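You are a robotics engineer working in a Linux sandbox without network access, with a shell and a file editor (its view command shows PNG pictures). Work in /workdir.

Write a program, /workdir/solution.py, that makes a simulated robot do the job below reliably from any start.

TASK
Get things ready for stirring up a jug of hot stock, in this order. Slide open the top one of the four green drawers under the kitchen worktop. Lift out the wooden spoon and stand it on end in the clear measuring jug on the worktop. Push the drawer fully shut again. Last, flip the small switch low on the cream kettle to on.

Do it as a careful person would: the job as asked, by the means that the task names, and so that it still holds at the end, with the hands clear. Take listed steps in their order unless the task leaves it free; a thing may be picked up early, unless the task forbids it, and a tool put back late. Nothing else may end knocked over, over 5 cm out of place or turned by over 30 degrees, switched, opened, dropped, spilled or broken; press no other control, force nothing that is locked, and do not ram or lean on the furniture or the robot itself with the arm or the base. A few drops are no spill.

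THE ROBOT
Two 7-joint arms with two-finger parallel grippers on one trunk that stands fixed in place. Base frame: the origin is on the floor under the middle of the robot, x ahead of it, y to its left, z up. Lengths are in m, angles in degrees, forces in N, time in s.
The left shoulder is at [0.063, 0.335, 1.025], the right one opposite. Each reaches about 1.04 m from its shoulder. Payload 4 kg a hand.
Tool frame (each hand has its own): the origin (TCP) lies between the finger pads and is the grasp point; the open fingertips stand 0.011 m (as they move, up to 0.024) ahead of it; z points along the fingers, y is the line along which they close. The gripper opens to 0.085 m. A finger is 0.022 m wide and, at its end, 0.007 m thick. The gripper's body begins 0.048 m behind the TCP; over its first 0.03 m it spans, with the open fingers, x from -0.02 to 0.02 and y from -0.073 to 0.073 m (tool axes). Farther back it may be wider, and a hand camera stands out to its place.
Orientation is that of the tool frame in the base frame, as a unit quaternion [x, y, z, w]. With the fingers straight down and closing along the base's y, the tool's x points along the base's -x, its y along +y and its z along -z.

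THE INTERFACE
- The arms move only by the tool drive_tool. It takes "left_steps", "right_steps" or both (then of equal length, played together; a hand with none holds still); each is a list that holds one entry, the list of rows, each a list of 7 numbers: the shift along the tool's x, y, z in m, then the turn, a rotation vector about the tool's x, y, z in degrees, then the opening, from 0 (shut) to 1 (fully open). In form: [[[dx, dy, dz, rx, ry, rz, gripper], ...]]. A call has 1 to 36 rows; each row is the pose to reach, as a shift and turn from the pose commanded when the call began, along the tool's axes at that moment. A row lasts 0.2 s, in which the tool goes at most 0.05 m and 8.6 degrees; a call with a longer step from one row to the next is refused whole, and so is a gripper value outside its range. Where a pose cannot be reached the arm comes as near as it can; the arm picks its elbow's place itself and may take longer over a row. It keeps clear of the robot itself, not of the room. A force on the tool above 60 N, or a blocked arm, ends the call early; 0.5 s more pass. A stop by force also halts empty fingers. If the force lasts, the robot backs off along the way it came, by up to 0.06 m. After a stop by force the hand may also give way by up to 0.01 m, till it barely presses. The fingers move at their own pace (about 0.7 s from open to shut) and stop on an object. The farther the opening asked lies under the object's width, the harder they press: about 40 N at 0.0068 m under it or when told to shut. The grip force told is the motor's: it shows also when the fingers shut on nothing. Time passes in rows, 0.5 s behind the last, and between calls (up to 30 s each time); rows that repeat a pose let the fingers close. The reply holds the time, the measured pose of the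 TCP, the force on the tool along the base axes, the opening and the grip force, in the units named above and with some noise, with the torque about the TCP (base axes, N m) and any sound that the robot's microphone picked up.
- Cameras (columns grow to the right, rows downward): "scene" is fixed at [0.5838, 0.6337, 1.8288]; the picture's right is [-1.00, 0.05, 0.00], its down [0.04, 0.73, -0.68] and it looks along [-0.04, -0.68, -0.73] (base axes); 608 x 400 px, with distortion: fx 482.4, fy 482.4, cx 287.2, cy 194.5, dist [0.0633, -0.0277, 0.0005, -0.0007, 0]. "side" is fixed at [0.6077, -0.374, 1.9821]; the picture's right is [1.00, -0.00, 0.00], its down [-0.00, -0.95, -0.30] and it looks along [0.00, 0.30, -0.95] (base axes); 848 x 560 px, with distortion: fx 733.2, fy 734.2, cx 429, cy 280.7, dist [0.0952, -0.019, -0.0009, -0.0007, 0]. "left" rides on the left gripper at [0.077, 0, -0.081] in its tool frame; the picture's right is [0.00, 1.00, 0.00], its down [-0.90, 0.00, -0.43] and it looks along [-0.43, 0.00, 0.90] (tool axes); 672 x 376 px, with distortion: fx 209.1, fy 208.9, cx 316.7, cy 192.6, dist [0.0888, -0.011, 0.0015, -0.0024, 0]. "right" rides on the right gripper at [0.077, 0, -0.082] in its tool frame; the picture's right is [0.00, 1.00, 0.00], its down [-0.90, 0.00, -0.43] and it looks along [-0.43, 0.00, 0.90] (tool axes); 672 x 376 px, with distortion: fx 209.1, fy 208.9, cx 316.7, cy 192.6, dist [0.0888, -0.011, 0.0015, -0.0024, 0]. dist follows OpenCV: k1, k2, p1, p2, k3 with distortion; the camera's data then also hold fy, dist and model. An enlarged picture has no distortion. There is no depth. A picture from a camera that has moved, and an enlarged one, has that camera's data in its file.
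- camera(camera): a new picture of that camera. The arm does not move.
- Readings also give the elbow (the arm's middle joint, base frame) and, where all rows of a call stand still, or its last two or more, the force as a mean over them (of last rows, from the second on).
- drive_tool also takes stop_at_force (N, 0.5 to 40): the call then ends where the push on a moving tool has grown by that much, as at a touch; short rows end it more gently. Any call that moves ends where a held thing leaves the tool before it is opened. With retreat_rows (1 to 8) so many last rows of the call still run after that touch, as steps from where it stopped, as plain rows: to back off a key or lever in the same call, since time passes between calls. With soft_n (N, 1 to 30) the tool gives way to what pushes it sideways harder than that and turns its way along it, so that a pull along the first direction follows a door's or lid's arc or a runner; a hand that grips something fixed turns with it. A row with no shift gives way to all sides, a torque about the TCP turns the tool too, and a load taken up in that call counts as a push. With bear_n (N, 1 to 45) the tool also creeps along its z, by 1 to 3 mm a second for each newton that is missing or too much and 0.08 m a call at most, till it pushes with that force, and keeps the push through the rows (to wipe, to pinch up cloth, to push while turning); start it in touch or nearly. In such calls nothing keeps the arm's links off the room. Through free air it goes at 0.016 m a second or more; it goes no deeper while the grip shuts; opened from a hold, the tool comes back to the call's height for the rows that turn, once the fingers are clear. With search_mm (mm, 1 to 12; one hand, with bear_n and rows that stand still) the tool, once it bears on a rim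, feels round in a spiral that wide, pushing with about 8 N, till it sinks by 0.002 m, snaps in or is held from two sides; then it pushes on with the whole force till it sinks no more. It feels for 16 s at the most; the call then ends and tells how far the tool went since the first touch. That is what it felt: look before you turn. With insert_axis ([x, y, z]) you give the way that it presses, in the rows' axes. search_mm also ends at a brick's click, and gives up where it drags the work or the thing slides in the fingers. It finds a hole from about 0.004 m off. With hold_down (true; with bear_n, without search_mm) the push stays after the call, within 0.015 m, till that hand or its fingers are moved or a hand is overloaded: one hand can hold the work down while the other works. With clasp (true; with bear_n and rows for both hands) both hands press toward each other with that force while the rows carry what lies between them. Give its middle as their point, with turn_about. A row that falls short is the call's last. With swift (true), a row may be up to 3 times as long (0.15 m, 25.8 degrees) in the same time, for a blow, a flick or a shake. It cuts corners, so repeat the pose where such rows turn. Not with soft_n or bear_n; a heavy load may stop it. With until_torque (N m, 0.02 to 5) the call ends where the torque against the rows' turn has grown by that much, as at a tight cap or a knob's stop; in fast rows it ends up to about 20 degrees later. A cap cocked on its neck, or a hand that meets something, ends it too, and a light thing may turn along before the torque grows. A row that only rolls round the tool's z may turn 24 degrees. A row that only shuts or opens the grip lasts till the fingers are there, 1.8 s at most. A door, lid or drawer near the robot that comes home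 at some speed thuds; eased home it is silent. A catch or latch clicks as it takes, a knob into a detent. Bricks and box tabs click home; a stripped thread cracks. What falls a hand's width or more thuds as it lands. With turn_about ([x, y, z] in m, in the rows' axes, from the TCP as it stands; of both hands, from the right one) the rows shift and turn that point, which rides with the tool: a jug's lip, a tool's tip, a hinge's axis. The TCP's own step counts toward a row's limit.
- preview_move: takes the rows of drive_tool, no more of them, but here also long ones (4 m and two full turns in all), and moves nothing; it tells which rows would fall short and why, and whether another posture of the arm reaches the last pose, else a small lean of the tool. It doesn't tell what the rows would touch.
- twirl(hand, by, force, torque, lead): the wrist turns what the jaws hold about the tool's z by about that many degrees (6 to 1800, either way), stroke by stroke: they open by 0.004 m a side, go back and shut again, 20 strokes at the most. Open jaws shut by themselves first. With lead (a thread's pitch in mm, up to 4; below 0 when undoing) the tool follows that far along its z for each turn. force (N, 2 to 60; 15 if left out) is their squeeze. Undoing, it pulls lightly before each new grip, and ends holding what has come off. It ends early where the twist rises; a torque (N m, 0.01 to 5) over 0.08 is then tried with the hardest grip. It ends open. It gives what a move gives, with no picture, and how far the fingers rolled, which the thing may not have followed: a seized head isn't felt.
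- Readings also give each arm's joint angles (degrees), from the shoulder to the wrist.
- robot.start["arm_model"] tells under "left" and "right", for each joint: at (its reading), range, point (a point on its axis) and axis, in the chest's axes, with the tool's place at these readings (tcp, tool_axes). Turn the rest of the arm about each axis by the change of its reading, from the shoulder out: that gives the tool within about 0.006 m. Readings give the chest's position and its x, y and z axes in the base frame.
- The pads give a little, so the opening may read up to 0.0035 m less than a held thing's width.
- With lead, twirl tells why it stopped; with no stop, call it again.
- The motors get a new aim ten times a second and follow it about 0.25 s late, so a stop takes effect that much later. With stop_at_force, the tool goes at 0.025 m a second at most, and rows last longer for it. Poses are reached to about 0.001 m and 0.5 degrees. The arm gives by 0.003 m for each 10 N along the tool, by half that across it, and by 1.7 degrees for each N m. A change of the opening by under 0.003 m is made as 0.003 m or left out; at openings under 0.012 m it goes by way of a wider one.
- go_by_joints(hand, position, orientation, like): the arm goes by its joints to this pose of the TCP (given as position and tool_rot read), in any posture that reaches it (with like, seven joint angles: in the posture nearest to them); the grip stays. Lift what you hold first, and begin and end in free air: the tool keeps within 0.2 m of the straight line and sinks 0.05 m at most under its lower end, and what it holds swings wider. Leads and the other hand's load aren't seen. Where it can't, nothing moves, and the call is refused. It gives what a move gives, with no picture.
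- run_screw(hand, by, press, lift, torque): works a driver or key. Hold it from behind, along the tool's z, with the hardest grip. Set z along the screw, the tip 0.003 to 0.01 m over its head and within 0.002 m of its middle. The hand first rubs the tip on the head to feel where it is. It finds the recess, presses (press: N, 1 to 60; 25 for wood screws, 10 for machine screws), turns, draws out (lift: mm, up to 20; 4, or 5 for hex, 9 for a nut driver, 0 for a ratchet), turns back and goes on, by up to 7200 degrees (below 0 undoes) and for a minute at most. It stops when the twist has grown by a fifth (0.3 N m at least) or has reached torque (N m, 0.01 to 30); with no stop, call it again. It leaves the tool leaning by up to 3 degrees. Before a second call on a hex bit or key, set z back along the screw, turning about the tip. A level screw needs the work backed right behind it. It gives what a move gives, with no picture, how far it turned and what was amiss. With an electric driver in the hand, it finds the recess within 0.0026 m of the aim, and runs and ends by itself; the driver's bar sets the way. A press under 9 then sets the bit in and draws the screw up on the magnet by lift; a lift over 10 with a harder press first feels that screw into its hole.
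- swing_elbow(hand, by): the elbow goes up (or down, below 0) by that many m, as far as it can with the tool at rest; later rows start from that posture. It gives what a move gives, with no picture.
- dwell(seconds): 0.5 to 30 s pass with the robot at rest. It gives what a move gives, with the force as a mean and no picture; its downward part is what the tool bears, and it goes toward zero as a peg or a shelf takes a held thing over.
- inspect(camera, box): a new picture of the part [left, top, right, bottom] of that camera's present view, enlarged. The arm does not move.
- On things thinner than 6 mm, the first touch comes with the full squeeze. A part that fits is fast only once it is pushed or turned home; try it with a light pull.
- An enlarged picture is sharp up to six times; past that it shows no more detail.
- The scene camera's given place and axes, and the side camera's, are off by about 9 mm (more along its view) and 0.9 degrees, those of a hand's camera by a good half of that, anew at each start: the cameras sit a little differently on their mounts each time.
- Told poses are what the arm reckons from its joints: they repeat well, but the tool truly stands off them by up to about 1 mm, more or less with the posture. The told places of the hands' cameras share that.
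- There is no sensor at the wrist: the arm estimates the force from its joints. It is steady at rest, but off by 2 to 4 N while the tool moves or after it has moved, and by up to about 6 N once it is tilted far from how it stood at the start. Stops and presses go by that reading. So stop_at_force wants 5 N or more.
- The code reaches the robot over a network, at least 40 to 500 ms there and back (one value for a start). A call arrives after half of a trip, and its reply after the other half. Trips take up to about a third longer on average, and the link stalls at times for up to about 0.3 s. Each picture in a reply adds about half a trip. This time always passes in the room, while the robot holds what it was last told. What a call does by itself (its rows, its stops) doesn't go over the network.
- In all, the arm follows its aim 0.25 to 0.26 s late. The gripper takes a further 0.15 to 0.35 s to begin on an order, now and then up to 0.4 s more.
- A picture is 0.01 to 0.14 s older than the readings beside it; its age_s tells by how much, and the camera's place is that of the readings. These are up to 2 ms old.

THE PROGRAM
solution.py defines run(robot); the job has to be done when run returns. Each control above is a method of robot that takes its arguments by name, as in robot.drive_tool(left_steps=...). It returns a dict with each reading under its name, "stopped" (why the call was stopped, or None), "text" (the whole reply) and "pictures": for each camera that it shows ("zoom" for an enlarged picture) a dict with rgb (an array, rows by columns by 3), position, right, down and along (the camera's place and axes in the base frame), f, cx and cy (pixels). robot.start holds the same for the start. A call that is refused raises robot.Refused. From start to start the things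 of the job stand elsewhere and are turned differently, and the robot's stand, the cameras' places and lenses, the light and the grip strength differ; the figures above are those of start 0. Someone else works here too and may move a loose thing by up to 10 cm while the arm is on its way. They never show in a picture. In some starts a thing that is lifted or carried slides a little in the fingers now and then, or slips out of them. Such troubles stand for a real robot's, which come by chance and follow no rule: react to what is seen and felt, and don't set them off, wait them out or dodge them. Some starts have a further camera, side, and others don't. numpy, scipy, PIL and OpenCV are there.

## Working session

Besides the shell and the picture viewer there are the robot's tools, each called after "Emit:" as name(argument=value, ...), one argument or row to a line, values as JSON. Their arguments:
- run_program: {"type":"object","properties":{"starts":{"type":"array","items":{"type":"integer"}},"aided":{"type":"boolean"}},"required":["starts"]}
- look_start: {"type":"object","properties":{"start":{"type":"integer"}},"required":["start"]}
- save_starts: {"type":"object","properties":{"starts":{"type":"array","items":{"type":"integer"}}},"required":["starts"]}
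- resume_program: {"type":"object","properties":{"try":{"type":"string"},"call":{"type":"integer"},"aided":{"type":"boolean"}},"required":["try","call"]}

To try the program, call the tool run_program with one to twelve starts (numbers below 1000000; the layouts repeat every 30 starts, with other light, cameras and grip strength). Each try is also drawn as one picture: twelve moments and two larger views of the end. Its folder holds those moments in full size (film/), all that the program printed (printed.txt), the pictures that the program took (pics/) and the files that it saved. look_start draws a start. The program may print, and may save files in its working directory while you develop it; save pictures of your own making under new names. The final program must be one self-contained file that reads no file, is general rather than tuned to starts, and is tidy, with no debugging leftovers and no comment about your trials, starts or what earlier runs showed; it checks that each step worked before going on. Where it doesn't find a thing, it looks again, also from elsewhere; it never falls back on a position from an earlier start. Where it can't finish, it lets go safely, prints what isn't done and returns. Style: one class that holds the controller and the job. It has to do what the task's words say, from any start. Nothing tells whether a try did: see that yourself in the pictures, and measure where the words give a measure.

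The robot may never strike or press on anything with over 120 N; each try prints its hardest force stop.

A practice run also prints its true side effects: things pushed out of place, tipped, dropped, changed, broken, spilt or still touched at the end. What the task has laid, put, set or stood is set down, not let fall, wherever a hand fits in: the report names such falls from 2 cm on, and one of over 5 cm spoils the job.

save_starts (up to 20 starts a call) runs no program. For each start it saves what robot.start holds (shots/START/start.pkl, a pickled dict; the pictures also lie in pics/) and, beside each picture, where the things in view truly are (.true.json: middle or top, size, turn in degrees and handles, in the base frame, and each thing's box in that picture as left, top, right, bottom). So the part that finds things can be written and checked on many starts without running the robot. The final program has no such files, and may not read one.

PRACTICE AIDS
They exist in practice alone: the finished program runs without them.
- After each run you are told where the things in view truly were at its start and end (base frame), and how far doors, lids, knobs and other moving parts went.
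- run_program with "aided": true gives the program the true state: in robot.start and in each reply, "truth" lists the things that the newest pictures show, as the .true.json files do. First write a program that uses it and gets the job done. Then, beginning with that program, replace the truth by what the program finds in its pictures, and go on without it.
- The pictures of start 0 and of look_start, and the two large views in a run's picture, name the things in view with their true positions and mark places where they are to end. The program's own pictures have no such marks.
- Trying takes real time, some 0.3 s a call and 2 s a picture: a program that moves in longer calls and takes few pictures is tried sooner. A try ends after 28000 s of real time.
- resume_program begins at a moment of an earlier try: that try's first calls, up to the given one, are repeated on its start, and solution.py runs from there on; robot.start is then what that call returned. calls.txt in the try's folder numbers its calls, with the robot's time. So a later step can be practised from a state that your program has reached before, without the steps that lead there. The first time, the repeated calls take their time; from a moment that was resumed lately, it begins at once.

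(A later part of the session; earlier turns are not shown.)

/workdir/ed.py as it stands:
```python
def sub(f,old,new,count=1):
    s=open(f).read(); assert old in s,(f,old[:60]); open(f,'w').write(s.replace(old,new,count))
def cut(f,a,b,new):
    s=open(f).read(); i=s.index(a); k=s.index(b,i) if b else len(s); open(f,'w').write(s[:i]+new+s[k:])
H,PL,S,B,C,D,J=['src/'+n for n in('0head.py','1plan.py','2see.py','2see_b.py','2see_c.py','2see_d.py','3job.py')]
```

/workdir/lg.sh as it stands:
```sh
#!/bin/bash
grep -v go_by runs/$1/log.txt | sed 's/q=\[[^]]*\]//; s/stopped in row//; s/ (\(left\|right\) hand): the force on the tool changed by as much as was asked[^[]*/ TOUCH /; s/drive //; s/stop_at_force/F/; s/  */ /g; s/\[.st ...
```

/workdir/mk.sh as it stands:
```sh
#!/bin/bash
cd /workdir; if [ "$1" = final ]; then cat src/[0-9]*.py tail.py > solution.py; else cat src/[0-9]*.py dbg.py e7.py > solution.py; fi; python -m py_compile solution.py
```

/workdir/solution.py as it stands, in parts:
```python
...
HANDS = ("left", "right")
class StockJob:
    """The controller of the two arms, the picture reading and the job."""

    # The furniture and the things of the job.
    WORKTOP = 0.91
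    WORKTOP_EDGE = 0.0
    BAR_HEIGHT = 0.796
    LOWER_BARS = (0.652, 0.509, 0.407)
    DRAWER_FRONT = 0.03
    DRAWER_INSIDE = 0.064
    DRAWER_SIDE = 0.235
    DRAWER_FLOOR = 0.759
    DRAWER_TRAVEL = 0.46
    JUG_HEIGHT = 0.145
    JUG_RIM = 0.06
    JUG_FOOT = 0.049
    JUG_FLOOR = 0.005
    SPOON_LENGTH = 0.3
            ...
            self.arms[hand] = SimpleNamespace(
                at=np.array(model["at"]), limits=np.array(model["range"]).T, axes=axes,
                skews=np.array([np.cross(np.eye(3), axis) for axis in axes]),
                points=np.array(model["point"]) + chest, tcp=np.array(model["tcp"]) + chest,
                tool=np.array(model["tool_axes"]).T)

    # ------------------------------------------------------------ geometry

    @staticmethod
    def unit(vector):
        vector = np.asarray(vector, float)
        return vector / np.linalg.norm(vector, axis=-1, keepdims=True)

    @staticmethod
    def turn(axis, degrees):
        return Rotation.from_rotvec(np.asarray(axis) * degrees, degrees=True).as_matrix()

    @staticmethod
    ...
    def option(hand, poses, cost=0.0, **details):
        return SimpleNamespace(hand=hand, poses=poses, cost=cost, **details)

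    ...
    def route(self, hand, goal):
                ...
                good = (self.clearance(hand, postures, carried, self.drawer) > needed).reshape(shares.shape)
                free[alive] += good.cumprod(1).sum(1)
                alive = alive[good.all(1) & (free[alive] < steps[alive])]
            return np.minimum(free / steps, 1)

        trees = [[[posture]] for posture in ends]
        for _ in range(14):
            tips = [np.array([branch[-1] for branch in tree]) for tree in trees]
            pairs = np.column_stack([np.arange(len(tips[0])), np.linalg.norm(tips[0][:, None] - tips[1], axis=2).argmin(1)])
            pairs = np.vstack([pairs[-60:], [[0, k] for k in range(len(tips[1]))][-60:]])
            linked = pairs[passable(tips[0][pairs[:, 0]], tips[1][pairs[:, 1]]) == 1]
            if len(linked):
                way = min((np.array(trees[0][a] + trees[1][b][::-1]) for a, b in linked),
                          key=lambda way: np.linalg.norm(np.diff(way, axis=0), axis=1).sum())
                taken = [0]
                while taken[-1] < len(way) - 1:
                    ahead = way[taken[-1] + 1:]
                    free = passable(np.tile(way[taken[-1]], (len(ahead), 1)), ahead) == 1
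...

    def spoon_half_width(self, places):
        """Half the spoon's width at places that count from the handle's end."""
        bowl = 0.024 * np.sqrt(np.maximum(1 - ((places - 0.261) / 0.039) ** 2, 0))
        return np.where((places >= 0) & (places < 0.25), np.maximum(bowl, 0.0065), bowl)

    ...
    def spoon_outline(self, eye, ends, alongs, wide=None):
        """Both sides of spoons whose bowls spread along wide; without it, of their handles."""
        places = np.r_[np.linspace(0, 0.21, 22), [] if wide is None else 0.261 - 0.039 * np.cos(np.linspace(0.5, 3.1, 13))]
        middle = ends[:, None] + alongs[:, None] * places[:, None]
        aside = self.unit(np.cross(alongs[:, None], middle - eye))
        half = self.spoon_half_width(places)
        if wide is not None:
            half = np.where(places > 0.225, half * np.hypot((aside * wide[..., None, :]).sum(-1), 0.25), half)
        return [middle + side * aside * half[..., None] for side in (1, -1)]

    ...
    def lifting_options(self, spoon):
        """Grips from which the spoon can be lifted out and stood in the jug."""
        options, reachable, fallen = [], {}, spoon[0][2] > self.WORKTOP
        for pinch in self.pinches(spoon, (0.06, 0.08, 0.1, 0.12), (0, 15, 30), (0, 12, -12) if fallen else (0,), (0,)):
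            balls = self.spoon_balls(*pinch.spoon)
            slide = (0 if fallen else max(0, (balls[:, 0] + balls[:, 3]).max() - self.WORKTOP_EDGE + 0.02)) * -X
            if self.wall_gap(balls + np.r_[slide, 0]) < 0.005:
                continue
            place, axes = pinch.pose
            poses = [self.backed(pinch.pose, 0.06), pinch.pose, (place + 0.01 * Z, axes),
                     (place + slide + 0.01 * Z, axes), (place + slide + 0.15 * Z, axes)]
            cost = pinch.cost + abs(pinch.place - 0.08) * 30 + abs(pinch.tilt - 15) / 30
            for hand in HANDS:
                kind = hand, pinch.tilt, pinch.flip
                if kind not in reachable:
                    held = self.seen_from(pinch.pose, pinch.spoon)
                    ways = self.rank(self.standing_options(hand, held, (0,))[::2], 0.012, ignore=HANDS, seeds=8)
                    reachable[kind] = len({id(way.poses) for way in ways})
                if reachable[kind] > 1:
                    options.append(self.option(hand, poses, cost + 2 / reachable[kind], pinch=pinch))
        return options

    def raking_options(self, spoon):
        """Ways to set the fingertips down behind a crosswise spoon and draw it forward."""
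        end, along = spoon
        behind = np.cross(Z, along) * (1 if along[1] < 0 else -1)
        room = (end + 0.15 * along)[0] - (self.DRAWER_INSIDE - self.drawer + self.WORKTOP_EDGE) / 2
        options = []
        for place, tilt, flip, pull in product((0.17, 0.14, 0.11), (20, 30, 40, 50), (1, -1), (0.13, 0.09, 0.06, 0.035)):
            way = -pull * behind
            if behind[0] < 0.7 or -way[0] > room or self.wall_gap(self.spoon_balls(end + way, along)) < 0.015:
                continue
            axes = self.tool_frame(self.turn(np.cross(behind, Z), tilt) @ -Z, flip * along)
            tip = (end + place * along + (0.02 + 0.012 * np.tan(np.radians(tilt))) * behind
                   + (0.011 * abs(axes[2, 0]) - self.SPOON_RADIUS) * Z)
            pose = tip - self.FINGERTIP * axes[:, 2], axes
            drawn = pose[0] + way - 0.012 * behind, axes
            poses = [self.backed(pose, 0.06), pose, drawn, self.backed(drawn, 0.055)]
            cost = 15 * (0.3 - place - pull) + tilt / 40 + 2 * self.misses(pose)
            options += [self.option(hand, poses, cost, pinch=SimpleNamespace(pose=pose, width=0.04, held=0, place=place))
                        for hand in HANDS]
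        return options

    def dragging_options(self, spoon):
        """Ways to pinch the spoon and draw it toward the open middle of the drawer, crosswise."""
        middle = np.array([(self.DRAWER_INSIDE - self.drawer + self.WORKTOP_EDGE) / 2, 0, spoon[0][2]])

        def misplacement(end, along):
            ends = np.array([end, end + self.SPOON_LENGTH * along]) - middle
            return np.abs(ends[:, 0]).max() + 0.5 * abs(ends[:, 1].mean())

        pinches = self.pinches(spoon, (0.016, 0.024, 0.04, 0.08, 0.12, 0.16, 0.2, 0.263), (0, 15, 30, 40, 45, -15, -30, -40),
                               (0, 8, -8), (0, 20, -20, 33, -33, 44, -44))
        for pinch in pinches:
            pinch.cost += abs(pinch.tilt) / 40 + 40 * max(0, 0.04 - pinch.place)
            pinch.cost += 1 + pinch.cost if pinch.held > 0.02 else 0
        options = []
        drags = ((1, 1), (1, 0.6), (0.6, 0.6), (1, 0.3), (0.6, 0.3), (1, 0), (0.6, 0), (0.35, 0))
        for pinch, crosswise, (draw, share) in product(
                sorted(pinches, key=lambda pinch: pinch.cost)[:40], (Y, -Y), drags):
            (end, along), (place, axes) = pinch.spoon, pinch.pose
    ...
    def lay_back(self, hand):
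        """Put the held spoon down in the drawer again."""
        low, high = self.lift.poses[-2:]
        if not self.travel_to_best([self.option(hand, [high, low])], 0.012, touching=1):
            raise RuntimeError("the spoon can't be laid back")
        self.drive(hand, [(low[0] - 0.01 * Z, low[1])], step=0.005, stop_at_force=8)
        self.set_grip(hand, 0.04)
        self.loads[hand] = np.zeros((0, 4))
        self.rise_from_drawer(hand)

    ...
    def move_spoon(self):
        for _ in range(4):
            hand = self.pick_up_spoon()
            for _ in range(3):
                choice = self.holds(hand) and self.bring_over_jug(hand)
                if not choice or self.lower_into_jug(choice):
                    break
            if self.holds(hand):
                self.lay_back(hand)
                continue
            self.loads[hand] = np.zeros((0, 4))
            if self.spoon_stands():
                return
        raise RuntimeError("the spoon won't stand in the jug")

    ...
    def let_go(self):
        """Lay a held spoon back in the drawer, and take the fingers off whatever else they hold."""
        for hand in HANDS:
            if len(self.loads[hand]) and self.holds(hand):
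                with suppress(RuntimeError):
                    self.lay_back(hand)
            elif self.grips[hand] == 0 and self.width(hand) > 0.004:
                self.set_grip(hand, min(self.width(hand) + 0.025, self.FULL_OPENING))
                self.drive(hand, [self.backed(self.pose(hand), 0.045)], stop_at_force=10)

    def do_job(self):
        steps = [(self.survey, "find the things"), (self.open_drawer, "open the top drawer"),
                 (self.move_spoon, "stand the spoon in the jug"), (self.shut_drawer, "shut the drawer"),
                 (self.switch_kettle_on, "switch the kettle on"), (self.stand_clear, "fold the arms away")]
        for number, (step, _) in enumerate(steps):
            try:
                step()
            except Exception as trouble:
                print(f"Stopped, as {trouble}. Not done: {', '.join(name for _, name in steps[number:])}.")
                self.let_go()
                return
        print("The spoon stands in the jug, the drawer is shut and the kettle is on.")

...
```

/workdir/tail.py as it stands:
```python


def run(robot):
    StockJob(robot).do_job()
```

Emit:
run_program(
  starts=[26,9,25],
  aided=true,
)

```text
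start 26: the program ran to its end; ended at 465 s after 177 calls; force stops 0; side effects: none; picture: runs/025_start26/film.png
truly, at the start (base frame, m): top new unit drawer middle [0.825, 0.145, 0.778], slid to 0.0 (shut 0.0, open 0.475); measuring jug middle [0.647, -0.13, 0.982], turned 90.0 degrees; kettle switch middle [0.76, -0.068, 0.948], turned to 0.0 degrees (shut 0.0, open 14.0)
truly, at the end (base frame, m): top new unit drawer middle [0.825, 0.145, 0.778], slid to 0.0 (shut 0.0, open 0.475); wooden spoon middle [0.649, -0.189, 1.035], turned 84.0 degrees; measuring jug middle [0.647, -0.13, 0.982], turned 90.0 degrees; kettle switch middle [0.761, -0.067, 0.939], turned to 14.0 degrees (shut 0.0, open 14.0)
truly, parts that move: top new unit drawer slides from 0 (shut) to 475 (open) mm: 0 at the start, 0 to 451.5 on the way, 0 at the end; kettle switch turns from 0 (shut) to 14 (open) degrees: 0 at the start, 0 to 14 on the way, 14 at the end; kitchen scale tare button slides from 0 (shut) to 2 (open) mm: -0 at the start, -0 to -0 on the way, -0 at the end; kettle lid turns from 0 (shut) to 82 (open) degrees: -0 at the start, -0 to -0 on the way, -0 at the end; toaster browning dial turns from 0 (shut) to 250 (open) degrees: 100 at the start, 100 to 100 on the way, 100 at the end; toaster lever slides from 0 (shut) to 76 (open) mm: -0 at the start, -0 to -0 on the way, -0 at the end; toaster cancel button slides from 0 (shut) to 2 (open) mm: -0 at the start, -0 to -0 on the way, -0 at the end; microwave power dial turns from 0 (shut) to 180 (open) degrees: 180 at the start, 180 to 180 on the way, 180 at the end
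The spoon stands in the jug, the drawer is shut and the kettle is on.

start 9: the program ran to its end; ended at 680 s after 296 calls; force stops 0; side effects: none; picture: runs/025_start9/film.png
truly, at the start (base frame, m): top new unit drawer middle [0.686, -0.552, 0.778], slid to 0.0 (shut 0.0, open 0.475); measuring jug middle [0.365, -0.62, 0.982], turned 45.0 degrees; kettle switch middle [0.489, -0.657, 0.948], turned to 0.0 degrees (shut 0.0, open 14.0); teaspoon middle [0.543, -0.444, 0.917], turned 55.0 degrees
truly, at the end (base frame, m): top new unit drawer middle [0.686, -0.551, 0.778], slid to 0.0004 (shut 0.0, open 0.475); wooden spoon middle [0.304, -0.627, 1.057], turned -6.0 degrees; measuring jug middle [0.365, -0.62, 0.982], turned 45.0 degrees; kettle switch middle [0.49, -0.656, 0.939], turned to 14.0 degrees (shut 0.0, open 14.0); grout float middle [-0.453, 0.212, 0.855], turned 39.0 degrees
truly, parts that move: top new unit drawer slides from 0 (shut) to 475 (open) mm: 0 at the start, 0 to 255.2 on the way, 0.4 at the end; kettle switch turns from 0 (shut) to 14 (open) degrees: 0 at the start, 0 to 14 on the way, 14 at the end; kitchen scale tare button slides from 0 (shut) to 2 (open) mm: -0 at the start, -0 to -0 on the way, -0 at the end; microwave power dial turns from 0 (shut) to 180 (open) degrees: 180 at the start, 180 to 180 on the way, 180 at the end; microwave timer dial turns from 0 (shut) to 300 (open) degrees: 0 at the start, 0 to 0 on the way, 0 at the end; kettle lid turns from 0 (shut) to 82 (open) degrees: -0 at the start, -0 to -0 on the way, -0 at the end; toaster browning dial turns from 0 (shut) to 250 (open) degrees: 100 at the start, 100 to 100 on the way, 100 at the end; toaster cancel button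 slides from 0 (shut) to 2 (open) mm: -0 at the start, -0 to -0 on the way, -0 at the end
The spoon stands in the jug, the drawer is shut and the kettle is on.

start 25: the program ran to its end; ended at 143 s after 57 calls; force stops 0; side effects: none; picture: runs/025_start25/film.png
truly, at the start (base frame, m): top new unit drawer middle [0.875, 0.195, 0.778], slid to 0.0 (shut 0.0, open 0.475); measuring jug middle [0.697, -0.08, 0.982], turned 90.0 degrees; kettle switch middle [0.81, -0.018, 0.948], turned to 0.0 degrees (shut 0.0, open 14.0)
truly, at the end (base frame, m): top new unit drawer middle [0.42, 0.195, 0.778], slid to 0.4553 (shut 0.0, open 0.475); wooden spoon middle [0.385, 0.155, 0.767], turned -112.0 degrees; measuring jug middle [0.697, -0.08, 0.982], turned 90.0 degrees; kettle switch middle [0.81, -0.018, 0.948], turned to 0.0 degrees (shut 0.0, open 14.0); teaspoon middle [0.698, 0.17, 0.917], turned 100.0 degrees; toaster browning dial middle [0.76, 0.3, 0.948], turned to 100.0 degrees (shut 0.0, open 250.0); toaster cancel button middle [0.763, 0.36, 0.948], slid to -0.0 (shut 0.0, open 0.002)
truly, parts that move: top new unit drawer slides from 0 (shut) to 475 (open) mm: 0 at the start, 0 to 455.4 on the way, 455.3 at the end; kettle switch turns from 0 (shut) to 14 (open) degrees: 0 at the start, 0 to 0 on the way, 0 at the end; kitchen scale tare button slides from 0 (shut) to 2 (open) mm: -0 at the start, -0 to -0 on the way, -0 at the end; kettle lid turns from 0 (shut) to 82 (open) degrees: -0 at the start, -0 to -0 on the way, -0 at the end; toaster browning dial turns from 0 (shut) to 250 (open) degrees: 100 at the start, 100 to 100 on the way, 100 at the end; microwave power dial turns from 0 (shut) to 180 (open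) degrees: 180 at the start, 180 to 180 on the way, 180 at the end; microwave timer dial turns from 0 (shut) to 300 (open) degrees: 0 at the start, 0 to 0 on the way, 0 at the end; washing machine program dial turns from 0 (shut) to 315 (open) degrees: -0 at the start, -0 to -0 on the way, -0 at the end
Stopped, as 'NoneType' object has no attribute 'poses'. Not done: stand the spoon in the jug, shut the drawer, switch the kettle on, fold the arms away.
```

```bash
cd /workdir; for s in 26 9; do ./lg.sh 025_start$s 150 | sed -n '/LAID/,/shut_drawer/p' | grep -E 'fallen|pinch|shape|standing_sp|NO WAY|jug_body|lay_back'; echo; done; ./lg.sh 025_start26 110 | sed -n '/lower_into/,/spoon_stands/p'; python sm.py '025_start9'
```

```text
>> standing_spoon ([.085,-.225,1.211],[-.15,-.09,-.99],('true',[-.089,-.189,.91],[.83,.56,.05]))
>> standing_spoon ([.087,-.224,1.209],[-.17,-.1,-.98],('true',[-.089,-.189,.91],[.83,.56,.05]))
>> match ('shape',2,[.037,-.104,34.312],.66)
>> fallen_spoon ([-.087,-.189,.917],[.83,.56,.0],.66,('true',[-.089,-.189,.91],[.83,.56,.05]))
>> pinch right .08 15 .036 [-.024,-.145,.937] 5
>> match ('shape',1,[.043,-.1,34.688],.87)
>> fallen_spoon ([-.08,-.185,.917],[.82,.57,.0],.87,('true',[-.089,-.189,.91],[.83,.56,.05]))
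>> match ('shape',1,[.806,.003,.004],.66)
>> match ('jug_body',1,[.068,-.287,.0],.5)
>> standing_spoon ([.049,-.411,1.163],[.1,.55,-.83],('true',[.059,-.423,1.155],[.07,.6,-.8]))

>> standing_spoon ([.037,-.219,1.206],[.2,-.13,-.97],('true',[.057,-.009,.974],[-.69,-.1,-.71]))
>> standing_spoon ([.036,-.219,1.206],[.2,-.13,-.97],('true',[.057,-.009,.974],[-.69,-.1,-.71]))
>> pinch right .263 15 .072 [-.11,-.04,.786] 8
>> pinch right .2 -15 .047 [-.056,-.034,.786] 8
>> pinch right .2 -15 .059 [-.054,-.033,.786] 8
>> pinch right .2 0 .036 [-.087,-.016,.784] 8
>> pinch right .08 15 .036 [-.094,.072,.786] 5
>> NO WAY watch_spoon 1264
>> match ('shape',1,[-1.775,.002,-.012],.81)
>> match ('jug_body',1,[.068,-.288,.0],.42)
>> standing_spoon ([-.008,-.352,1.199],[.26,.2,-.95],('true',[-.01,-.354,1.198],[.25,.22,-.94]))

>> lower_into_jug
 #104 t=268.8 r p=[ .053 -.277 1.178] F=[-1.8 1.2 -.5] w=.0127 {'F': 5} 
 #105 t=272.2 r p=[ .053 -.277 1.135] F=[-1.6 .5 1.3] w=.0125 {'F': 5} 13 TOUCH [ as far along as the tool got
 #106 t=273.1 r p=[ .053 -.276 1.136] F=[-2.1 .7 -.3] w=.0125 
 #107 t=274.9 r p=[ .015 -.323 1.13 ] F=[-1.2 1.6 -.8] w=.0125 
 #108 t=276.6 r p=[ .015 -.322 1.13 ] F=[-1.5 . -.4] w=.0607 
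 #109 t=278.3 r p=[-.04 -.282 1.148] F=[-1.1 .1 -1.1] w=.0607 
>> spoon_stands
025_9 v214 fr(.66,-4.6,-3.7,.9) j(.068,-.289,.52) k.74 d.251 dragr.263 liftr.08 dragr.04 liftr.1 lean45@8 lean45@8 dragr.263 dragr.2 dragr.2 dragr.2 liftr.08 NOWAY:watch_spoon held(-2,.81) j(.068,-.288,.42) REF REF lean20@-139 d.0 bar(.0025,.91) REF j(.068,-.288,.41) k.76 L156 t679.9
```

```bash
cd /workdir && python - <<'E'
from ed import *
sub(J,"""                with suppress(RuntimeError):
                    self.lay_back(hand)
""","""                self.lay_back(hand)
""")
sub(J,"""                self.let_go()
                return
""","""                with suppress(RuntimeError, self.robot.Refused):
                    self.let_go()
                return
""")
sub(J,'"""Put the held spoon down in the drawer again."""','"""Put the held spoon down again where it was lifted."""')
sub(J,'"""Lay a held spoon back in the drawer, and take the fingers off whatever else they hold."""','"""Lay a held spoon down, and take the fingers off whatever else they hold."""')
sub(J,'"""Grips from which the spoon can be lifted out and stood in the jug."""','"""Grips from which the spoon can be lifted, clear of the worktop\'s edge, and stood in the jug."""')
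E
./mk.sh final; python - <<'E'
import ast,re
s=open('/workdir/solution.py').read(); t=ast.parse(s)
names=[n.name for n in ast.walk(t) if isinstance(n,ast.FunctionDef)]+re.findall(r'^    ([A-Z_]+) =',s,re.M)+list(set(re.findall(r'self\.(\w+)(?=[^=\n]*? = )',s)))+['suppress','combinations','product','SimpleNamespace','ndimage','least_squares']
print('unused:',[n for n in set(names) if len(re.findall(r'\b'+n+r'\b',s))<2])
for f in ast.walk(t):
    if isinstance(f,ast.FunctionDef):
        st={n.id for n in ast.walk(f) if isinstance(n,ast.Name) and isinstance(n.ctx,ast.Store)}|{a.arg for a in f.args.args}
        ld={n.id for n in ast.walk(f) if isinstance(n,ast.Name) and isinstance(n.ctx,ast.Load)}
        if st-ld-{'_'}: print(f.name,st-ld-{'_'})
for i,l in enumerate(s.split('\n'),1):
    if len(l)>120: print(i,len(l),l.strip()[:60])
print(len(s.split('\n')),re.findall(r'open\(|pickle|truth|import os',s))
E
```

```text
unused: ['__init__', 'DRAWER_FRONT']
spoon_half_width {'self'}
424 124 pairs = np.column_stack([np.arange(len(tips[0])), np.linalg.
982 123 places = np.r_[np.linspace(0, 0.21, 22), [] if wide is None 
1306 121 for place, tilt, flip, pull in product((0.17, 0.14, 0.11), (
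1317 121 options += [self.option(hand, poses, cost, pinch=SimpleNames
1329 125 pinches = self.pinches(spoon, (0.016, 0.024, 0.04, 0.08, 0.1
1649 []
```

```bash
cd /workdir && python - <<'E'
from ed import *
sub(H,"    DRAWER_FRONT = 0.03\n","")
sub(D,"    def spoon_half_width(self, places):","    @staticmethod\n    def spoon_half_width(places):")
sub(PL,"            pairs = np.column_stack([np.arange(len(tips[0])), np.linalg.norm(tips[0][:, None] - tips[1], axis=2).argmin(1)])\n",
"            nearest = np.linalg.norm(tips[0][:, None] - tips[1], axis=2).argmin(1)\n            pairs = np.column_stack([np.arange(len(nearest)), nearest])\n")
sub(D,"        places = np.r_[np.linspace(0, 0.21, 22), [] if wide is None else 0.261 - 0.039 * np.cos(np.linspace(0.5, 3.1, 13))]\n",
"        bowl = [] if wide is None else 0.261 - 0.039 * np.cos(np.linspace(0.5, 3.1, 13))\n        places = np.r_[np.linspace(0, 0.21, 22), bowl]\n")
sub(J,"product((0.17, 0.14, 0.11), (20, 30, 40, 50), (1, -1), (0.13, 0.09, 0.06, 0.035)):","product((0.17, 0.14, 0.11), (20, 30, 40, 50), (1, -1),\n                                               (0.13, 0.09, 0.06, 0.035)):")
sub(J,"""            options += [self.option(hand, poses, cost, pinch=SimpleNamespace(pose=pose, width=0.04, held=0, place=place))
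                        for hand in HANDS]
""","""            pinch = SimpleNamespace(pose=pose, width=0.04, held=0, place=place)
            options += [self.option(hand, poses, cost, pinch=pinch) for hand in HANDS]
""")
sub(J,"""0.2, 0.263), (0, 15, 30, 40, 45, -15, -30, -40),
                               (0, 8, -8),""","""0.2, 0.263),
                               (0, 15, 30, 40, 45, -15, -30, -40), (0, 8, -8),""")
E
./mk.sh final; awk 'length>120' solution.py; rm -rf src_bak6; cp -r src src_bak6; md5sum solution.py
```

```text
e899670e3bc2f0ea228d613b16d8d59c  solution.py
```

Emit:
run_program(
  starts=[227],
  aided=false,
)

```text
start 227: the program ran to its end; ended at 365 s after 133 calls; force stops 0; side effects: none; picture: runs/026_start227/film.png
truly, at the start (base frame, m): top new unit drawer middle [1.075, 0.195, 0.778], slid to 0.0 (shut 0.0, open 0.475); measuring jug middle [0.897, -0.08, 0.982], turned 90.0 degrees; kettle switch middle [1.01, -0.018, 0.948], turned to 0.0 degrees (shut 0.0, open 14.0)
truly, at the end (base frame, m): top new unit drawer middle [1.075, 0.195, 0.778], slid to 0.0 (shut 0.0, open 0.475); wooden spoon middle [0.862, -0.132, 1.057], turned 46.0 degrees; measuring jug middle [0.897, -0.08, 0.982], turned 90.0 degrees; kettle switch middle [1.011, -0.017, 0.939], turned to 14.0 degrees (shut 0.0, open 14.0)
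truly, parts that move: top new unit drawer slides from 0 (shut) to 475 (open) mm: 0 at the start, 0 to 455.9 on the way, 0 at the end; kettle switch turns from 0 (shut) to 14 (open) degrees: 0 at the start, 0 to 14 on the way, 14 at the end; kettle lid turns from 0 (shut) to 82 (open) degrees: -0 at the start, -0 to -0 on the way, -0 at the end; toaster browning dial turns from 0 (shut) to 250 (open) degrees: 100 at the start, 100 to 100 on the way, 100 at the end; microwave timer dial turns from 0 (shut) to 300 (open) degrees: 0 at the start, 0 to 0 on the way, 0 at the end; kitchen scale tare button slides from 0 (shut) to 2 (open) mm: -0 at the start, -0 to -0 on the way, -0 at the end; washing machine soap drawer slides from 0 (shut) to 200 (open) mm: 0 at the start, 0 to 0 on the way, 0 at the end; toaster cancel button slides from 0 (shut) to 2 (open) mm: -0 at the start, -0 to -0 on the way, -0 at the end
The spoon stands in the jug, the drawer is shut and the kettle is on.
```

Emit:
run_program(
  starts=[221,222,223,224,225,226,229,230,231,232,237,215],
  aided=false,
)

```text
start 221: the program ran to its end; ended at 365 s after 146 calls; force stops 0; side effects: none; picture: runs/027_start221/film.png
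truly, at the start (base frame, m): top new unit drawer middle [0.925, -0.005, 0.778], slid to 0.0 (shut 0.0, open 0.475); measuring jug middle [0.747, -0.28, 0.982], turned 90.0 degrees; kettle switch middle [0.86, -0.218, 0.948], turned to 0.0 degrees (shut 0.0, open 14.0)
truly, at the end (base frame, m): top new unit drawer middle [0.925, -0.005, 0.778], slid to 0.0 (shut 0.0, open 0.475); wooden spoon middle [0.701, -0.316, 1.057], turned 28.0 degrees; measuring jug middle [0.747, -0.28, 0.982], turned 90.0 degrees; kettle switch middle [0.861, -0.217, 0.939], turned to 14.0 degrees (shut 0.0, open 14.0)
truly, parts that move: top new unit drawer slides from 0 (shut) to 475 (open) mm: 0 at the start, 0 to 457.8 on the way, 0 at the end; kettle switch turns from 0 (shut) to 14 (open) degrees: 0 at the start, 0 to 14 on the way, 14 at the end; toaster browning dial turns from 0 (shut) to 250 (open) degrees: 100 at the start, 100 to 100 on the way, 100 at the end; toaster cancel button slides from 0 (shut) to 2 (open) mm: -0 at the start, -0 to -0 on the way, -0 at the end; kettle lid turns from 0 (shut) to 82 (open) degrees: -0 at the start, -0 to -0 on the way, -0 at the end; toaster lever slides from 0 (shut) to 76 (open) mm: -0 at the start, -0 to -0 on the way, -0 at the end; microwave power dial turns from 0 (shut) to 180 (open) degrees: 180 at the start, 180 to 180 on the way, 180 at the end; microwave timer dial turns from 0 (shut) to 300 (open) degrees: 0 at the start, 0 to 0 on the way, 0 at the end
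The spoon stands in the jug, the drawer is shut and the kettle is on.

start 222: the program ran to its end; ended at 287 s after 112 calls; force stops 0; side effects: none; picture: runs/027_start222/film.png
truly, at the start (base frame, m): top new unit drawer middle [0.925, 0.145, 0.778], slid to 0.0 (shut 0.0, open 0.475); measuring jug middle [0.747, -0.13, 0.982], turned 90.0 degrees; kettle switch middle [0.86, -0.068, 0.948], turned to 0.0 degrees (shut 0.0, open 14.0)
truly, at the end (base frame, m): top new unit drawer middle [0.925, 0.145, 0.778], slid to 0.0 (shut 0.0, open 0.475); wooden spoon middle [0.713, -0.183, 1.057], turned 46.0 degrees; measuring jug middle [0.747, -0.13, 0.982], turned 90.0 degrees; kettle switch middle [0.861, -0.067, 0.939], turned to 14.0 degrees (shut 0.0, open 14.0)
truly, parts that move: top new unit drawer slides from 0 (shut) to 475 (open) mm: 0 at the start, 0 to 458.1 on the way, 0 at the end; kettle switch turns from 0 (shut) to 14 (open) degrees: 0 at the start, 0 to 14 on the way, 14 at the end; kettle lid turns from 0 (shut) to 82 (open) degrees: -0 at the start, -0 to -0 on the way, -0 at the end; toaster browning dial turns from 0 (shut) to 250 (open) degrees: 100 at the start, 100 to 100 on the way, 100 at the end; toaster lever slides from 0 (shut) to 76 (open) mm: -0 at the start, -0 to -0 on the way, -0 at the end; toaster cancel button slides from 0 (shut) to 2 (open) mm: -0 at the start, -0 to -0 on the way, -0 at the end; microwave power dial turns from 0 (shut) to 180 (open) degrees: 180 at the start, 180 to 180 on the way, 180 at the end; microwave timer dial turns from 0 (shut) to 300 (open) degrees: 0 at the start, 0 to 0 on the way, 0 at the end
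The spoon stands in the jug, the drawer is shut and the kettle is on.

start 223: the program ran to its end; ended at 357 s after 136 calls; force stops 0; side effects: none; picture: runs/027_start223/film.png
truly, at the start (base frame, m): top new unit drawer middle [0.975, 0.095, 0.778], slid to 0.0 (shut 0.0, open 0.475); measuring jug middle [0.797, -0.18, 0.982], turned 90.0 degrees; kettle switch middle [0.91, -0.118, 0.948], turned to 0.0 degrees (shut 0.0, open 14.0)
truly, at the end (base frame, m): top new unit drawer middle [0.975, 0.095, 0.778], slid to 0.0001 (shut 0.0, open 0.475); wooden spoon middle [0.761, -0.232, 1.058], turned 50.0 degrees; measuring jug middle [0.797, -0.18, 0.982], turned 90.0 degrees; kettle switch middle [0.911, -0.117, 0.939], turned to 14.0 degrees (shut 0.0, open 14.0)
truly, parts that move: top new unit drawer slides from 0 (shut) to 475 (open) mm: 0 at the start, 0 to 458.8 on the way, 0.1 at the end; kettle switch turns from 0 (shut) to 14 (open) degrees: 0 at the start, 0 to 14 on the way, 14 at the end; kettle lid turns from 0 (shut) to 82 (open) degrees: -0 at the start, -0 to -0 on the way, -0 at the end; toaster browning dial turns from 0 (shut) to 250 (open) degrees: 100 at the start, 100 to 100 on the way, 100 at the end; toaster cancel button slides from 0 (shut) to 2 (open) mm: -0 at the start, -0 to -0 on the way, -0 at the end; toaster lever slides from 0 (shut) to 76 (open) mm: -0 at the start, -0 to -0 on the way, -0 at the end; microwave timer dial turns from 0 (shut) to 300 (open) degrees: 0 at the start, 0 to 0 on the way, 0 at the end; kitchen scale tare button slides from 0 (shut) to 2 (open) mm: -0 at the start, -0 to -0 on the way, -0 at the end
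The spoon stands in the jug, the drawer is shut and the kettle is on.

start 224: the program ran to its end; ended at 333 s after 131 calls; force stops 0; side effects: none; picture: runs/027_start224/film.png
truly, at the start (base frame, m): top new unit drawer middle [0.925, 0.095, 0.778], slid to 0.0 (shut 0.0, open 0.475); measuring jug middle [0.747, -0.18, 0.982], turned 90.0 degrees; kettle switch middle [0.86, -0.118, 0.948], turned to 0.0 degrees (shut 0.0, open 14.0)
truly, at the end (base frame, m): top new unit drawer middle [0.925, 0.095, 0.778], slid to 0.0 (shut 0.0, open 0.475); wooden spoon middle [0.712, -0.232, 1.057], turned 46.0 degrees; measuring jug middle [0.747, -0.18, 0.982], turned 90.0 degrees; kettle switch middle [0.861, -0.117, 0.939], turned to 14.0 degrees (shut 0.0, open 14.0)
truly, parts that move: top new unit drawer slides from 0 (shut) to 475 (open) mm: 0 at the start, 0 to 460.1 on the way, 0 at the end; kettle switch turns from 0 (shut) to 14 (open) degrees: 0 at the start, 0 to 14 on the way, 14 at the end; kettle lid turns from 0 (shut) to 82 (open) degrees: -0 at the start, -0 to -0 on the way, -0 at the end; toaster browning dial turns from 0 (shut) to 250 (open) degrees: 100 at the start, 100 to 100 on the way, 100 at the end; toaster lever slides from 0 (shut) to 76 (open) mm: -0 at the start, -0 to -0 on the way, -0 at the end; toaster cancel button slides from 0 (shut) to 2 (open) mm: -0 at the start, -0 to -0 on the way, -0 at the end; microwave power dial turns from 0 (shut) to 180 (open) degrees: 180 at the start, 180 to 180 on the way, 180 at the end; microwave timer dial turns from 0 (shut) to 300 (open) degrees: 0 at the start, 0 to 0 on the way, 0 at the end
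The spoon stands in the jug, the drawer is shut and the kettle is on.

start 225: the program ran to its end; ended at 278 s after 117 calls; force stops 0; side effects: none; picture: runs/027_start225/film.png
truly, at the start (base frame, m): top new unit drawer middle [0.925, 0.045, 0.778], slid to 0.0 (shut 0.0, open 0.475); measuring jug middle [0.747, -0.23, 0.982], turned 90.0 degrees; kettle switch middle [0.86, -0.168, 0.948], turned to 0.0 degrees (shut 0.0, open 14.0)
truly, at the end (base frame, m): top new unit drawer middle [0.925, 0.045, 0.778], slid to 0.0 (shut 0.0, open 0.475); wooden spoon middle [0.711, -0.281, 1.056], turned 49.0 degrees; measuring jug middle [0.747, -0.23, 0.982], turned 90.0 degrees; kettle switch middle [0.861, -0.167, 0.939], turned to 14.0 degrees (shut 0.0, open 14.0)
truly, parts that move: top new unit drawer slides from 0 (shut) to 475 (open) mm: 0 at the start, 0 to 456 on the way, 0 at the end; kettle switch turns from 0 (shut) to 14 (open) degrees: 0 at the start, 0 to 14 on the way, 14 at the end; kettle lid turns from 0 (shut) to 82 (open) degrees: -0 at the start, -0 to -0 on the way, -0 at the end; toaster browning dial turns from 0 (shut) to 250 (open) degrees: 100 at the start, 100 to 100 on the way, 100 at the end; toaster lever slides from 0 (shut) to 76 (open) mm: -0 at the start, -0 to -0 on the way, -0 at the end; toaster cancel button slides from 0 (shut) to 2 (open) mm: -0 at the start, -0 to -0 on the way, -0 at the end; microwave power dial turns from 0 (shut) to 180 (open) degrees: 180 at the start, 180 to 180 on the way, 180 at the end; microwave timer dial turns from 0 (shut) to 300 (open) degrees: 0 at the start, 0 to 0 on the way, 0 at the end
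The spoon stands in the jug, the drawer is shut and the kettle is on.

start 226: the program ran to its end; ended at 275 s after 114 calls; force stops 0; side effects: none; picture: runs/027_start226/film.png
truly, at the start (base frame, m): top new unit drawer middle [0.925, 0.145, 0.778], slid to 0.0 (shut 0.0, open 0.475); measuring jug middle [0.747, -0.13, 0.982], turned 90.0 degrees; kettle switch middle [0.86, -0.068, 0.948], turned to 0.0 degrees (shut 0.0, open 14.0)
truly, at the end (base frame, m): top new unit drawer middle [0.925, 0.145, 0.778], slid to 0.0 (shut 0.0, open 0.475); wooden spoon middle [0.71, -0.18, 1.056], turned 46.0 degrees; measuring jug middle [0.747, -0.13, 0.982], turned 90.0 degrees; kettle switch middle [0.861, -0.067, 0.939], turned to 14.0 degrees (shut 0.0, open 14.0)
truly, parts that move: top new unit drawer slides from 0 (shut) to 475 (open) mm: 0 at the start, 0 to 458.4 on the way, 0 at the end; kettle switch turns from 0 (shut) to 14 (open) degrees: 0 at the start, 0 to 14 on the way, 14 at the end; kettle lid turns from 0 (shut) to 82 (open) degrees: -0 at the start, -0 to -0 on the way, -0 at the end; toaster browning dial turns from 0 (shut) to 250 (open) degrees: 100 at the start, 100 to 100 on the way, 100 at the end; toaster cancel button slides from 0 (shut) to 2 (open) mm: -0 at the start, -0 to -0 on the way, -0 at the end; toaster lever slides from 0 (shut) to 76 (open) mm: -0 at the start, -0 to -0 on the way, -0 at the end; microwave power dial turns from 0 (shut) to 180 (open) degrees: 180 at the start, 180 to 180 on the way, 180 at the end; microwave timer dial turns from 0 (shut) to 300 (open) degrees: 0 at the start, 0 to 0 on the way, 0 at the end
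The spoon stands in the jug, the drawer is shut and the kettle is on.

start 229: the program ran to its end; ended at 489 s after 210 calls; force stops 0; side effects: none; picture: runs/027_start229/film.png
truly, at the start (base frame, m): top new unit drawer middle [0.925, 0.245, 0.778], slid to 0.0 (shut 0.0, open 0.475); measuring jug middle [0.747, -0.03, 0.982], turned 90.0 degrees; kettle switch middle [0.86, 0.032, 0.948], turned to 0.0 degrees (shut 0.0, open 14.0)
truly, at the end (base frame, m): top new unit drawer middle [0.925, 0.245, 0.778], slid to 0.0 (shut 0.0, open 0.475); wooden spoon middle [0.713, -0.083, 1.057], turned 48.0 degrees; measuring jug middle [0.747, -0.03, 0.982], turned 90.0 degrees; kettle switch middle [0.861, 0.033, 0.939], turned to 14.0 degrees (shut 0.0, open 14.0)
truly, parts that move: top new unit drawer slides from 0 (shut) to 475 (open) mm: 0 at the start, 0 to 457.1 on the way, 0 at the end; kettle switch turns from 0 (shut) to 14 (open) degrees: 0 at the start, 0 to 14 on the way, 14 at the end; kettle lid turns from 0 (shut) to 82 (open) degrees: -0 at the start, -0 to -0 on the way, -0 at the end; kitchen scale tare button slides from 0 (shut) to 2 (open) mm: -0 at the start, -0 to -0 on the way, -0 at the end; washing machine program dial turns from 0 (shut) to 315 (open) degrees: -0 at the start, -0 to -0 on the way, -0 at the end; washing machine soap drawer slides from 0 (shut) to 200 (open) mm: 0 at the start, 0 to 0 on the way, 0 at the end; toaster browning dial turns from 0 (shut) to 250 (open) degrees: 100 at the start, 100 to 100 on the way, 100 at the end; toaster cancel button slides from 0 (shut) to 2 (open) mm: -0 at the start, -0 to -0 on the way, -0 at the end
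The spoon stands in the jug, the drawer is shut and the kettle is on.

start 230: the program ran to its end; ended at 362 s after 141 calls; force stops 0; side effects: none; picture: runs/027_start230/film.png
truly, at the start (base frame, m): top new unit drawer middle [0.693, 0.332, 0.778], slid to 0.0 (shut 0.0, open 0.475); measuring jug middle [0.762, 0.012, 0.982], turned 135.0 degrees; kettle switch middle [0.798, 0.136, 0.948], turned to 0.0 degrees (shut 0.0, open 14.0); microwave power dial middle [0.214, 0.506, 1.104], turned to 180.0 degrees (shut 0.0, open 180.0); toaster cancel button middle [0.497, 0.37, 0.948], slid to -0.0 (shut 0.0, open 0.002); mug middle [0.373, 0.444, 0.957], turned -105.0 degrees; microwave timer dial middle [0.214, 0.506, 1.007], turned to 0.0 degrees (shut 0.0, open 300.0); toaster browning dial middle [0.537, 0.325, 0.948], turned to 100.0 degrees (shut 0.0, open 250.0); toaster lever middle [0.593, 0.424, 1.036], slid to -0.0 (shut 0.0, open 0.076); teaspoon middle [0.585, 0.19, 0.917], turned 145.0 degrees
truly, at the end (base frame, m): top new unit drawer middle [0.693, 0.332, 0.778], slid to 0.0 (shut 0.0, open 0.475); wooden spoon middle [0.776, -0.05, 1.057], turned 91.0 degrees; measuring jug middle [0.762, 0.012, 0.982], turned 135.0 degrees; kettle switch middle [0.798, 0.137, 0.939], turned to 14.0 degrees (shut 0.0, open 14.0); grout float middle [-0.071, -0.806, 0.855], turned 129.0 degrees
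truly, parts that move: top new unit drawer slides from 0 (shut) to 475 (open) mm: 0 at the start, 0 to 268.8 on the way, 0 at the end; kettle switch turns from 0 (shut) to 14 (open) degrees: 0 at the start, 0 to 14 on the way, 14 at the end; microwave power dial turns from 0 (shut) to 180 (open) degrees: 180 at the start, 180 to 180 on the way, 180 at the end; toaster cancel button slides from 0 (shut) to 2 (open) mm: -0 at the start, -0 to -0 on the way, -0 at the end; microwave timer dial turns from 0 (shut) to 300 (open) degrees: 0 at the start, 0 to 0 on the way, 0 at the end; toaster browning dial turns from 0 (shut) to 250 (open) degrees: 100 at the start, 100 to 100 on the way, 100 at the end; toaster lever slides from 0 (shut) to 76 (open) mm: -0 at the start, -0 to -0 on the way, -0 at the end; kettle lid turns from 0 (shut) to 82 (open) degrees: -0 at the start, -0 to -0 on the way, -0 at the end
The spoon stands in the jug, the drawer is shut and the kettle is on.

start 231: the program ran to its end; ended at 300 s after 125 calls; force stops 0; side effects: none; picture: runs/027_start231/film.png
truly, at the start (base frame, m): top new unit drawer middle [0.875, 0.095, 0.778], slid to 0.0 (shut 0.0, open 0.475); measuring jug middle [0.697, -0.18, 0.982], turned 90.0 degrees; kettle switch middle [0.81, -0.118, 0.948], turned to 0.0 degrees (shut 0.0, open 14.0)
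truly, at the end (base frame, m): top new unit drawer middle [0.875, 0.095, 0.778], slid to 0.0 (shut 0.0, open 0.475); wooden spoon middle [0.661, -0.231, 1.056], turned 49.0 degrees; measuring jug middle [0.697, -0.18, 0.982], turned 90.0 degrees; kettle switch middle [0.811, -0.117, 0.939], turned to 14.0 degrees (shut 0.0, open 14.0)
truly, parts that move: top new unit drawer slides from 0 (shut) to 475 (open) mm: 0 at the start, 0 to 456.5 on the way, 0 at the end; kettle switch turns from 0 (shut) to 14 (open) degrees: 0 at the start, 0 to 14 on the way, 14 at the end; kettle lid turns from 0 (shut) to 82 (open) degrees: -0 at the start, -0 to -0 on the way, -0 at the end; toaster browning dial turns from 0 (shut) to 250 (open) degrees: 100 at the start, 100 to 100 on the way, 100 at the end; toaster lever slides from 0 (shut) to 76 (open) mm: -0 at the start, -0 to -0 on the way, -0 at the end; toaster cancel button slides from 0 (shut) to 2 (open) mm: -0 at the start, -0 to -0 on the way, -0 at the end; microwave power dial turns from 0 (shut) to 180 (open) degrees: 180 at the start, 180 to 180 on the way, 180 at the end; microwave timer dial turns from 0 (shut) to 300 (open) degrees: 0 at the start, 0 to 0 on the way, 0 at the end
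The spoon stands in the jug, the drawer is shut and the kettle is on.

start 232: the program ran to its end; ended at 270 s after 117 calls; force stops 0; side effects: none; picture: runs/027_start232/film.png
truly, at the start (base frame, m): top new unit drawer middle [0.875, 0.095, 0.778], slid to 0.0 (shut 0.0, open 0.475); measuring jug middle [0.697, -0.18, 0.982], turned 90.0 degrees; kettle switch middle [0.81, -0.118, 0.948], turned to 0.0 degrees (shut 0.0, open 14.0)
truly, at the end (base frame, m): top new unit drawer middle [0.875, 0.095, 0.778], slid to 0.0001 (shut 0.0, open 0.475); wooden spoon middle [0.653, -0.219, 1.057], turned 18.0 degrees; measuring jug middle [0.697, -0.18, 0.982], turned 90.0 degrees; kettle switch middle [0.811, -0.117, 0.939], turned to 14.0 degrees (shut 0.0, open 14.0)
truly, parts that move: top new unit drawer slides from 0 (shut) to 475 (open) mm: 0 at the start, 0 to 457.6 on the way, 0.1 at the end; kettle switch turns from 0 (shut) to 14 (open) degrees: 0 at the start, 0 to 14 on the way, 14 at the end; kettle lid turns from 0 (shut) to 82 (open) degrees: -0 at the start, -0 to -0 on the way, -0 at the end; toaster browning dial turns from 0 (shut) to 250 (open) degrees: 100 at the start, 100 to 100 on the way, 100 at the end; toaster lever slides from 0 (shut) to 76 (open) mm: -0 at the start, -0 to -0 on the way, -0 at the end; toaster cancel button slides from 0 (shut) to 2 (open) mm: -0 at the start, -0 to -0 on the way, -0 at the end; microwave timer dial turns from 0 (shut) to 300 (open) degrees: 0 at the start, 0 to 0 on the way, 0 at the end; kitchen scale tare button slides from 0 (shut) to 2 (open) mm: -0 at the start, -0 to -0 on the way, -0 at the end
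The spoon stands in the jug, the drawer is shut and the kettle is on.

start 237: the program ran to its end; ended at 479 s after 170 calls; force stops 0; side effects: none; picture: runs/027_start237/film.png
truly, at the start (base frame, m): top new unit drawer middle [0.686, -0.622, 0.778], slid to 0.0 (shut 0.0, open 0.475); measuring jug middle [0.389, -0.64, 0.982], turned 51.0 degrees; kettle switch middle [0.489, -0.727, 0.948], turned to 0.0 degrees (shut 0.0, open 14.0)
truly, at the end (base frame, m): top new unit drawer middle [0.686, -0.622, 0.778], slid to 0.0001 (shut 0.0, open 0.475); wooden spoon middle [0.331, -0.637, 1.057], turned -16.0 degrees; measuring jug middle [0.389, -0.64, 0.982], turned 51.0 degrees; kettle switch middle [0.49, -0.727, 0.939], turned to 14.0 degrees (shut 0.0, open 14.0); spot board with adhesive middle [-0.247, 0.502, 0.832], turned -135.0 degrees; grout float middle [-0.453, 0.142, 0.855], turned 39.0 degrees
truly, parts that move: top new unit drawer slides from 0 (shut) to 475 (open) mm: 0 at the start, 0 to 273.2 on the way, 0.1 at the end; kettle switch turns from 0 (shut) to 14 (open) degrees: 0 at the start, 0 to 14 on the way, 14 at the end; toaster browning dial turns from 0 (shut) to 250 (open) degrees: 100 at the start, 100 to 100 on the way, 100 at the end; kettle lid turns from 0 (shut) to 82 (open) degrees: -0 at the start, -0 to -0 on the way, -0 at the end; toaster cancel button slides from 0 (shut) to 2 (open) mm: -0 at the start, -0 to -0 on the way, -0 at the end; kitchen scale tare button slides from 0 (shut) to 2 (open) mm: -0 at the start, -0 to -0 on the way, -0 at the end; second new unit drawer slides from 0 (shut) to 475 (open) mm: 0 at the start, 0 to 0 on the way, 0 at the end; toaster lever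 slides from 0 (shut) to 76 (open) mm: -0 at the start, -0 to -0 on the way, -0 at the end
The spoon stands in the jug, the drawer is shut and the kettle is on.

start 215: the program ran to its end; ended at 283 s after 122 calls; force stops 0; side effects: none; picture: runs/027_start215/film.png
truly, at the start (base frame, m): top new unit drawer middle [0.693, 0.332, 0.778], slid to 0.0 (shut 0.0, open 0.475); measuring jug middle [0.762, 0.012, 0.982], turned 135.0 degrees; kettle switch middle [0.798, 0.136, 0.948], turned to 0.0 degrees (shut 0.0, open 14.0); microwave power dial middle [0.214, 0.506, 1.104], turned to 180.0 degrees (shut 0.0, open 180.0); toaster cancel button middle [0.497, 0.37, 0.948], slid to -0.0 (shut 0.0, open 0.002); toaster browning dial middle [0.537, 0.325, 0.948], turned to 100.0 degrees (shut 0.0, open 250.0); mug middle [0.373, 0.444, 0.957], turned -105.0 degrees; microwave timer dial middle [0.214, 0.506, 1.007], turned to 0.0 degrees (shut 0.0, open 300.0); toaster lever middle [0.593, 0.424, 1.036], slid to -0.0 (shut 0.0, open 0.076); teaspoon middle [0.585, 0.19, 0.917], turned 145.0 degrees
truly, at the end (base frame, m): top new unit drawer middle [0.504, 0.144, 0.778], slid to 0.2669 (shut 0.0, open 0.475); wooden spoon middle [0.529, 0.356, 0.767], turned 22.0 degrees; measuring jug middle [0.762, 0.012, 0.982], turned 135.0 degrees; kettle switch middle [0.798, 0.136, 0.948], turned to 0.0 degrees (shut 0.0, open 14.0); teaspoon middle [0.585, 0.19, 0.917], turned 145.0 degrees; toaster browning dial middle [0.537, 0.325, 0.948], turned to 100.0 degrees (shut 0.0, open 250.0); toaster cancel button middle [0.497, 0.37, 0.948], slid to -0.0 (shut 0.0, open 0.002); kettle base middle [0.788, 0.247, 0.921], turned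 -25.0 degrees; kettle middle [0.817, 0.233, 1.024], turned -25.0 degrees; toaster lever middle [0.593, 0.424, 1.036], slid to -0.0 (shut 0.0, open 0.076); mug middle [0.373, 0.444, 0.957], turned -105.0 degrees; kettle lid middle [0.792, 0.246, 1.125], turned to -0.0 degrees (shut 0.0, open 82.0)
truly, parts that move: top new unit drawer slides from 0 (shut) to 475 (open) mm: 0 at the start, 0 to 269.8 on the way, 266.9 at the end; kettle switch turns from 0 (shut) to 14 (open) degrees: 0 at the start, 0 to 0 on the way, 0 at the end; microwave power dial turns from 0 (shut) to 180 (open) degrees: 180 at the start, 180 to 180 on the way, 180 at the end; toaster cancel button slides from 0 (shut) to 2 (open) mm: -0 at the start, -0 to -0 on the way, -0 at the end; toaster browning dial turns from 0 (shut) to 250 (open) degrees: 100 at the start, 100 to 100 on the way, 100 at the end; microwave timer dial turns from 0 (shut) to 300 (open) degrees: 0 at the start, 0 to 0 on the way, 0 at the end; toaster lever slides from 0 (shut) to 76 (open) mm: -0 at the start, -0 to -0 on the way, -0 at the end; kettle lid turns from 0 (shut) to 82 (open) degrees: -0 at the start, -0 to -0 on the way, -0 at the end
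Stopped, as the spoon is out of reach. Not done: stand the spoon in the jug, shut the drawer, switch the kettle on, fold the arms away.
```

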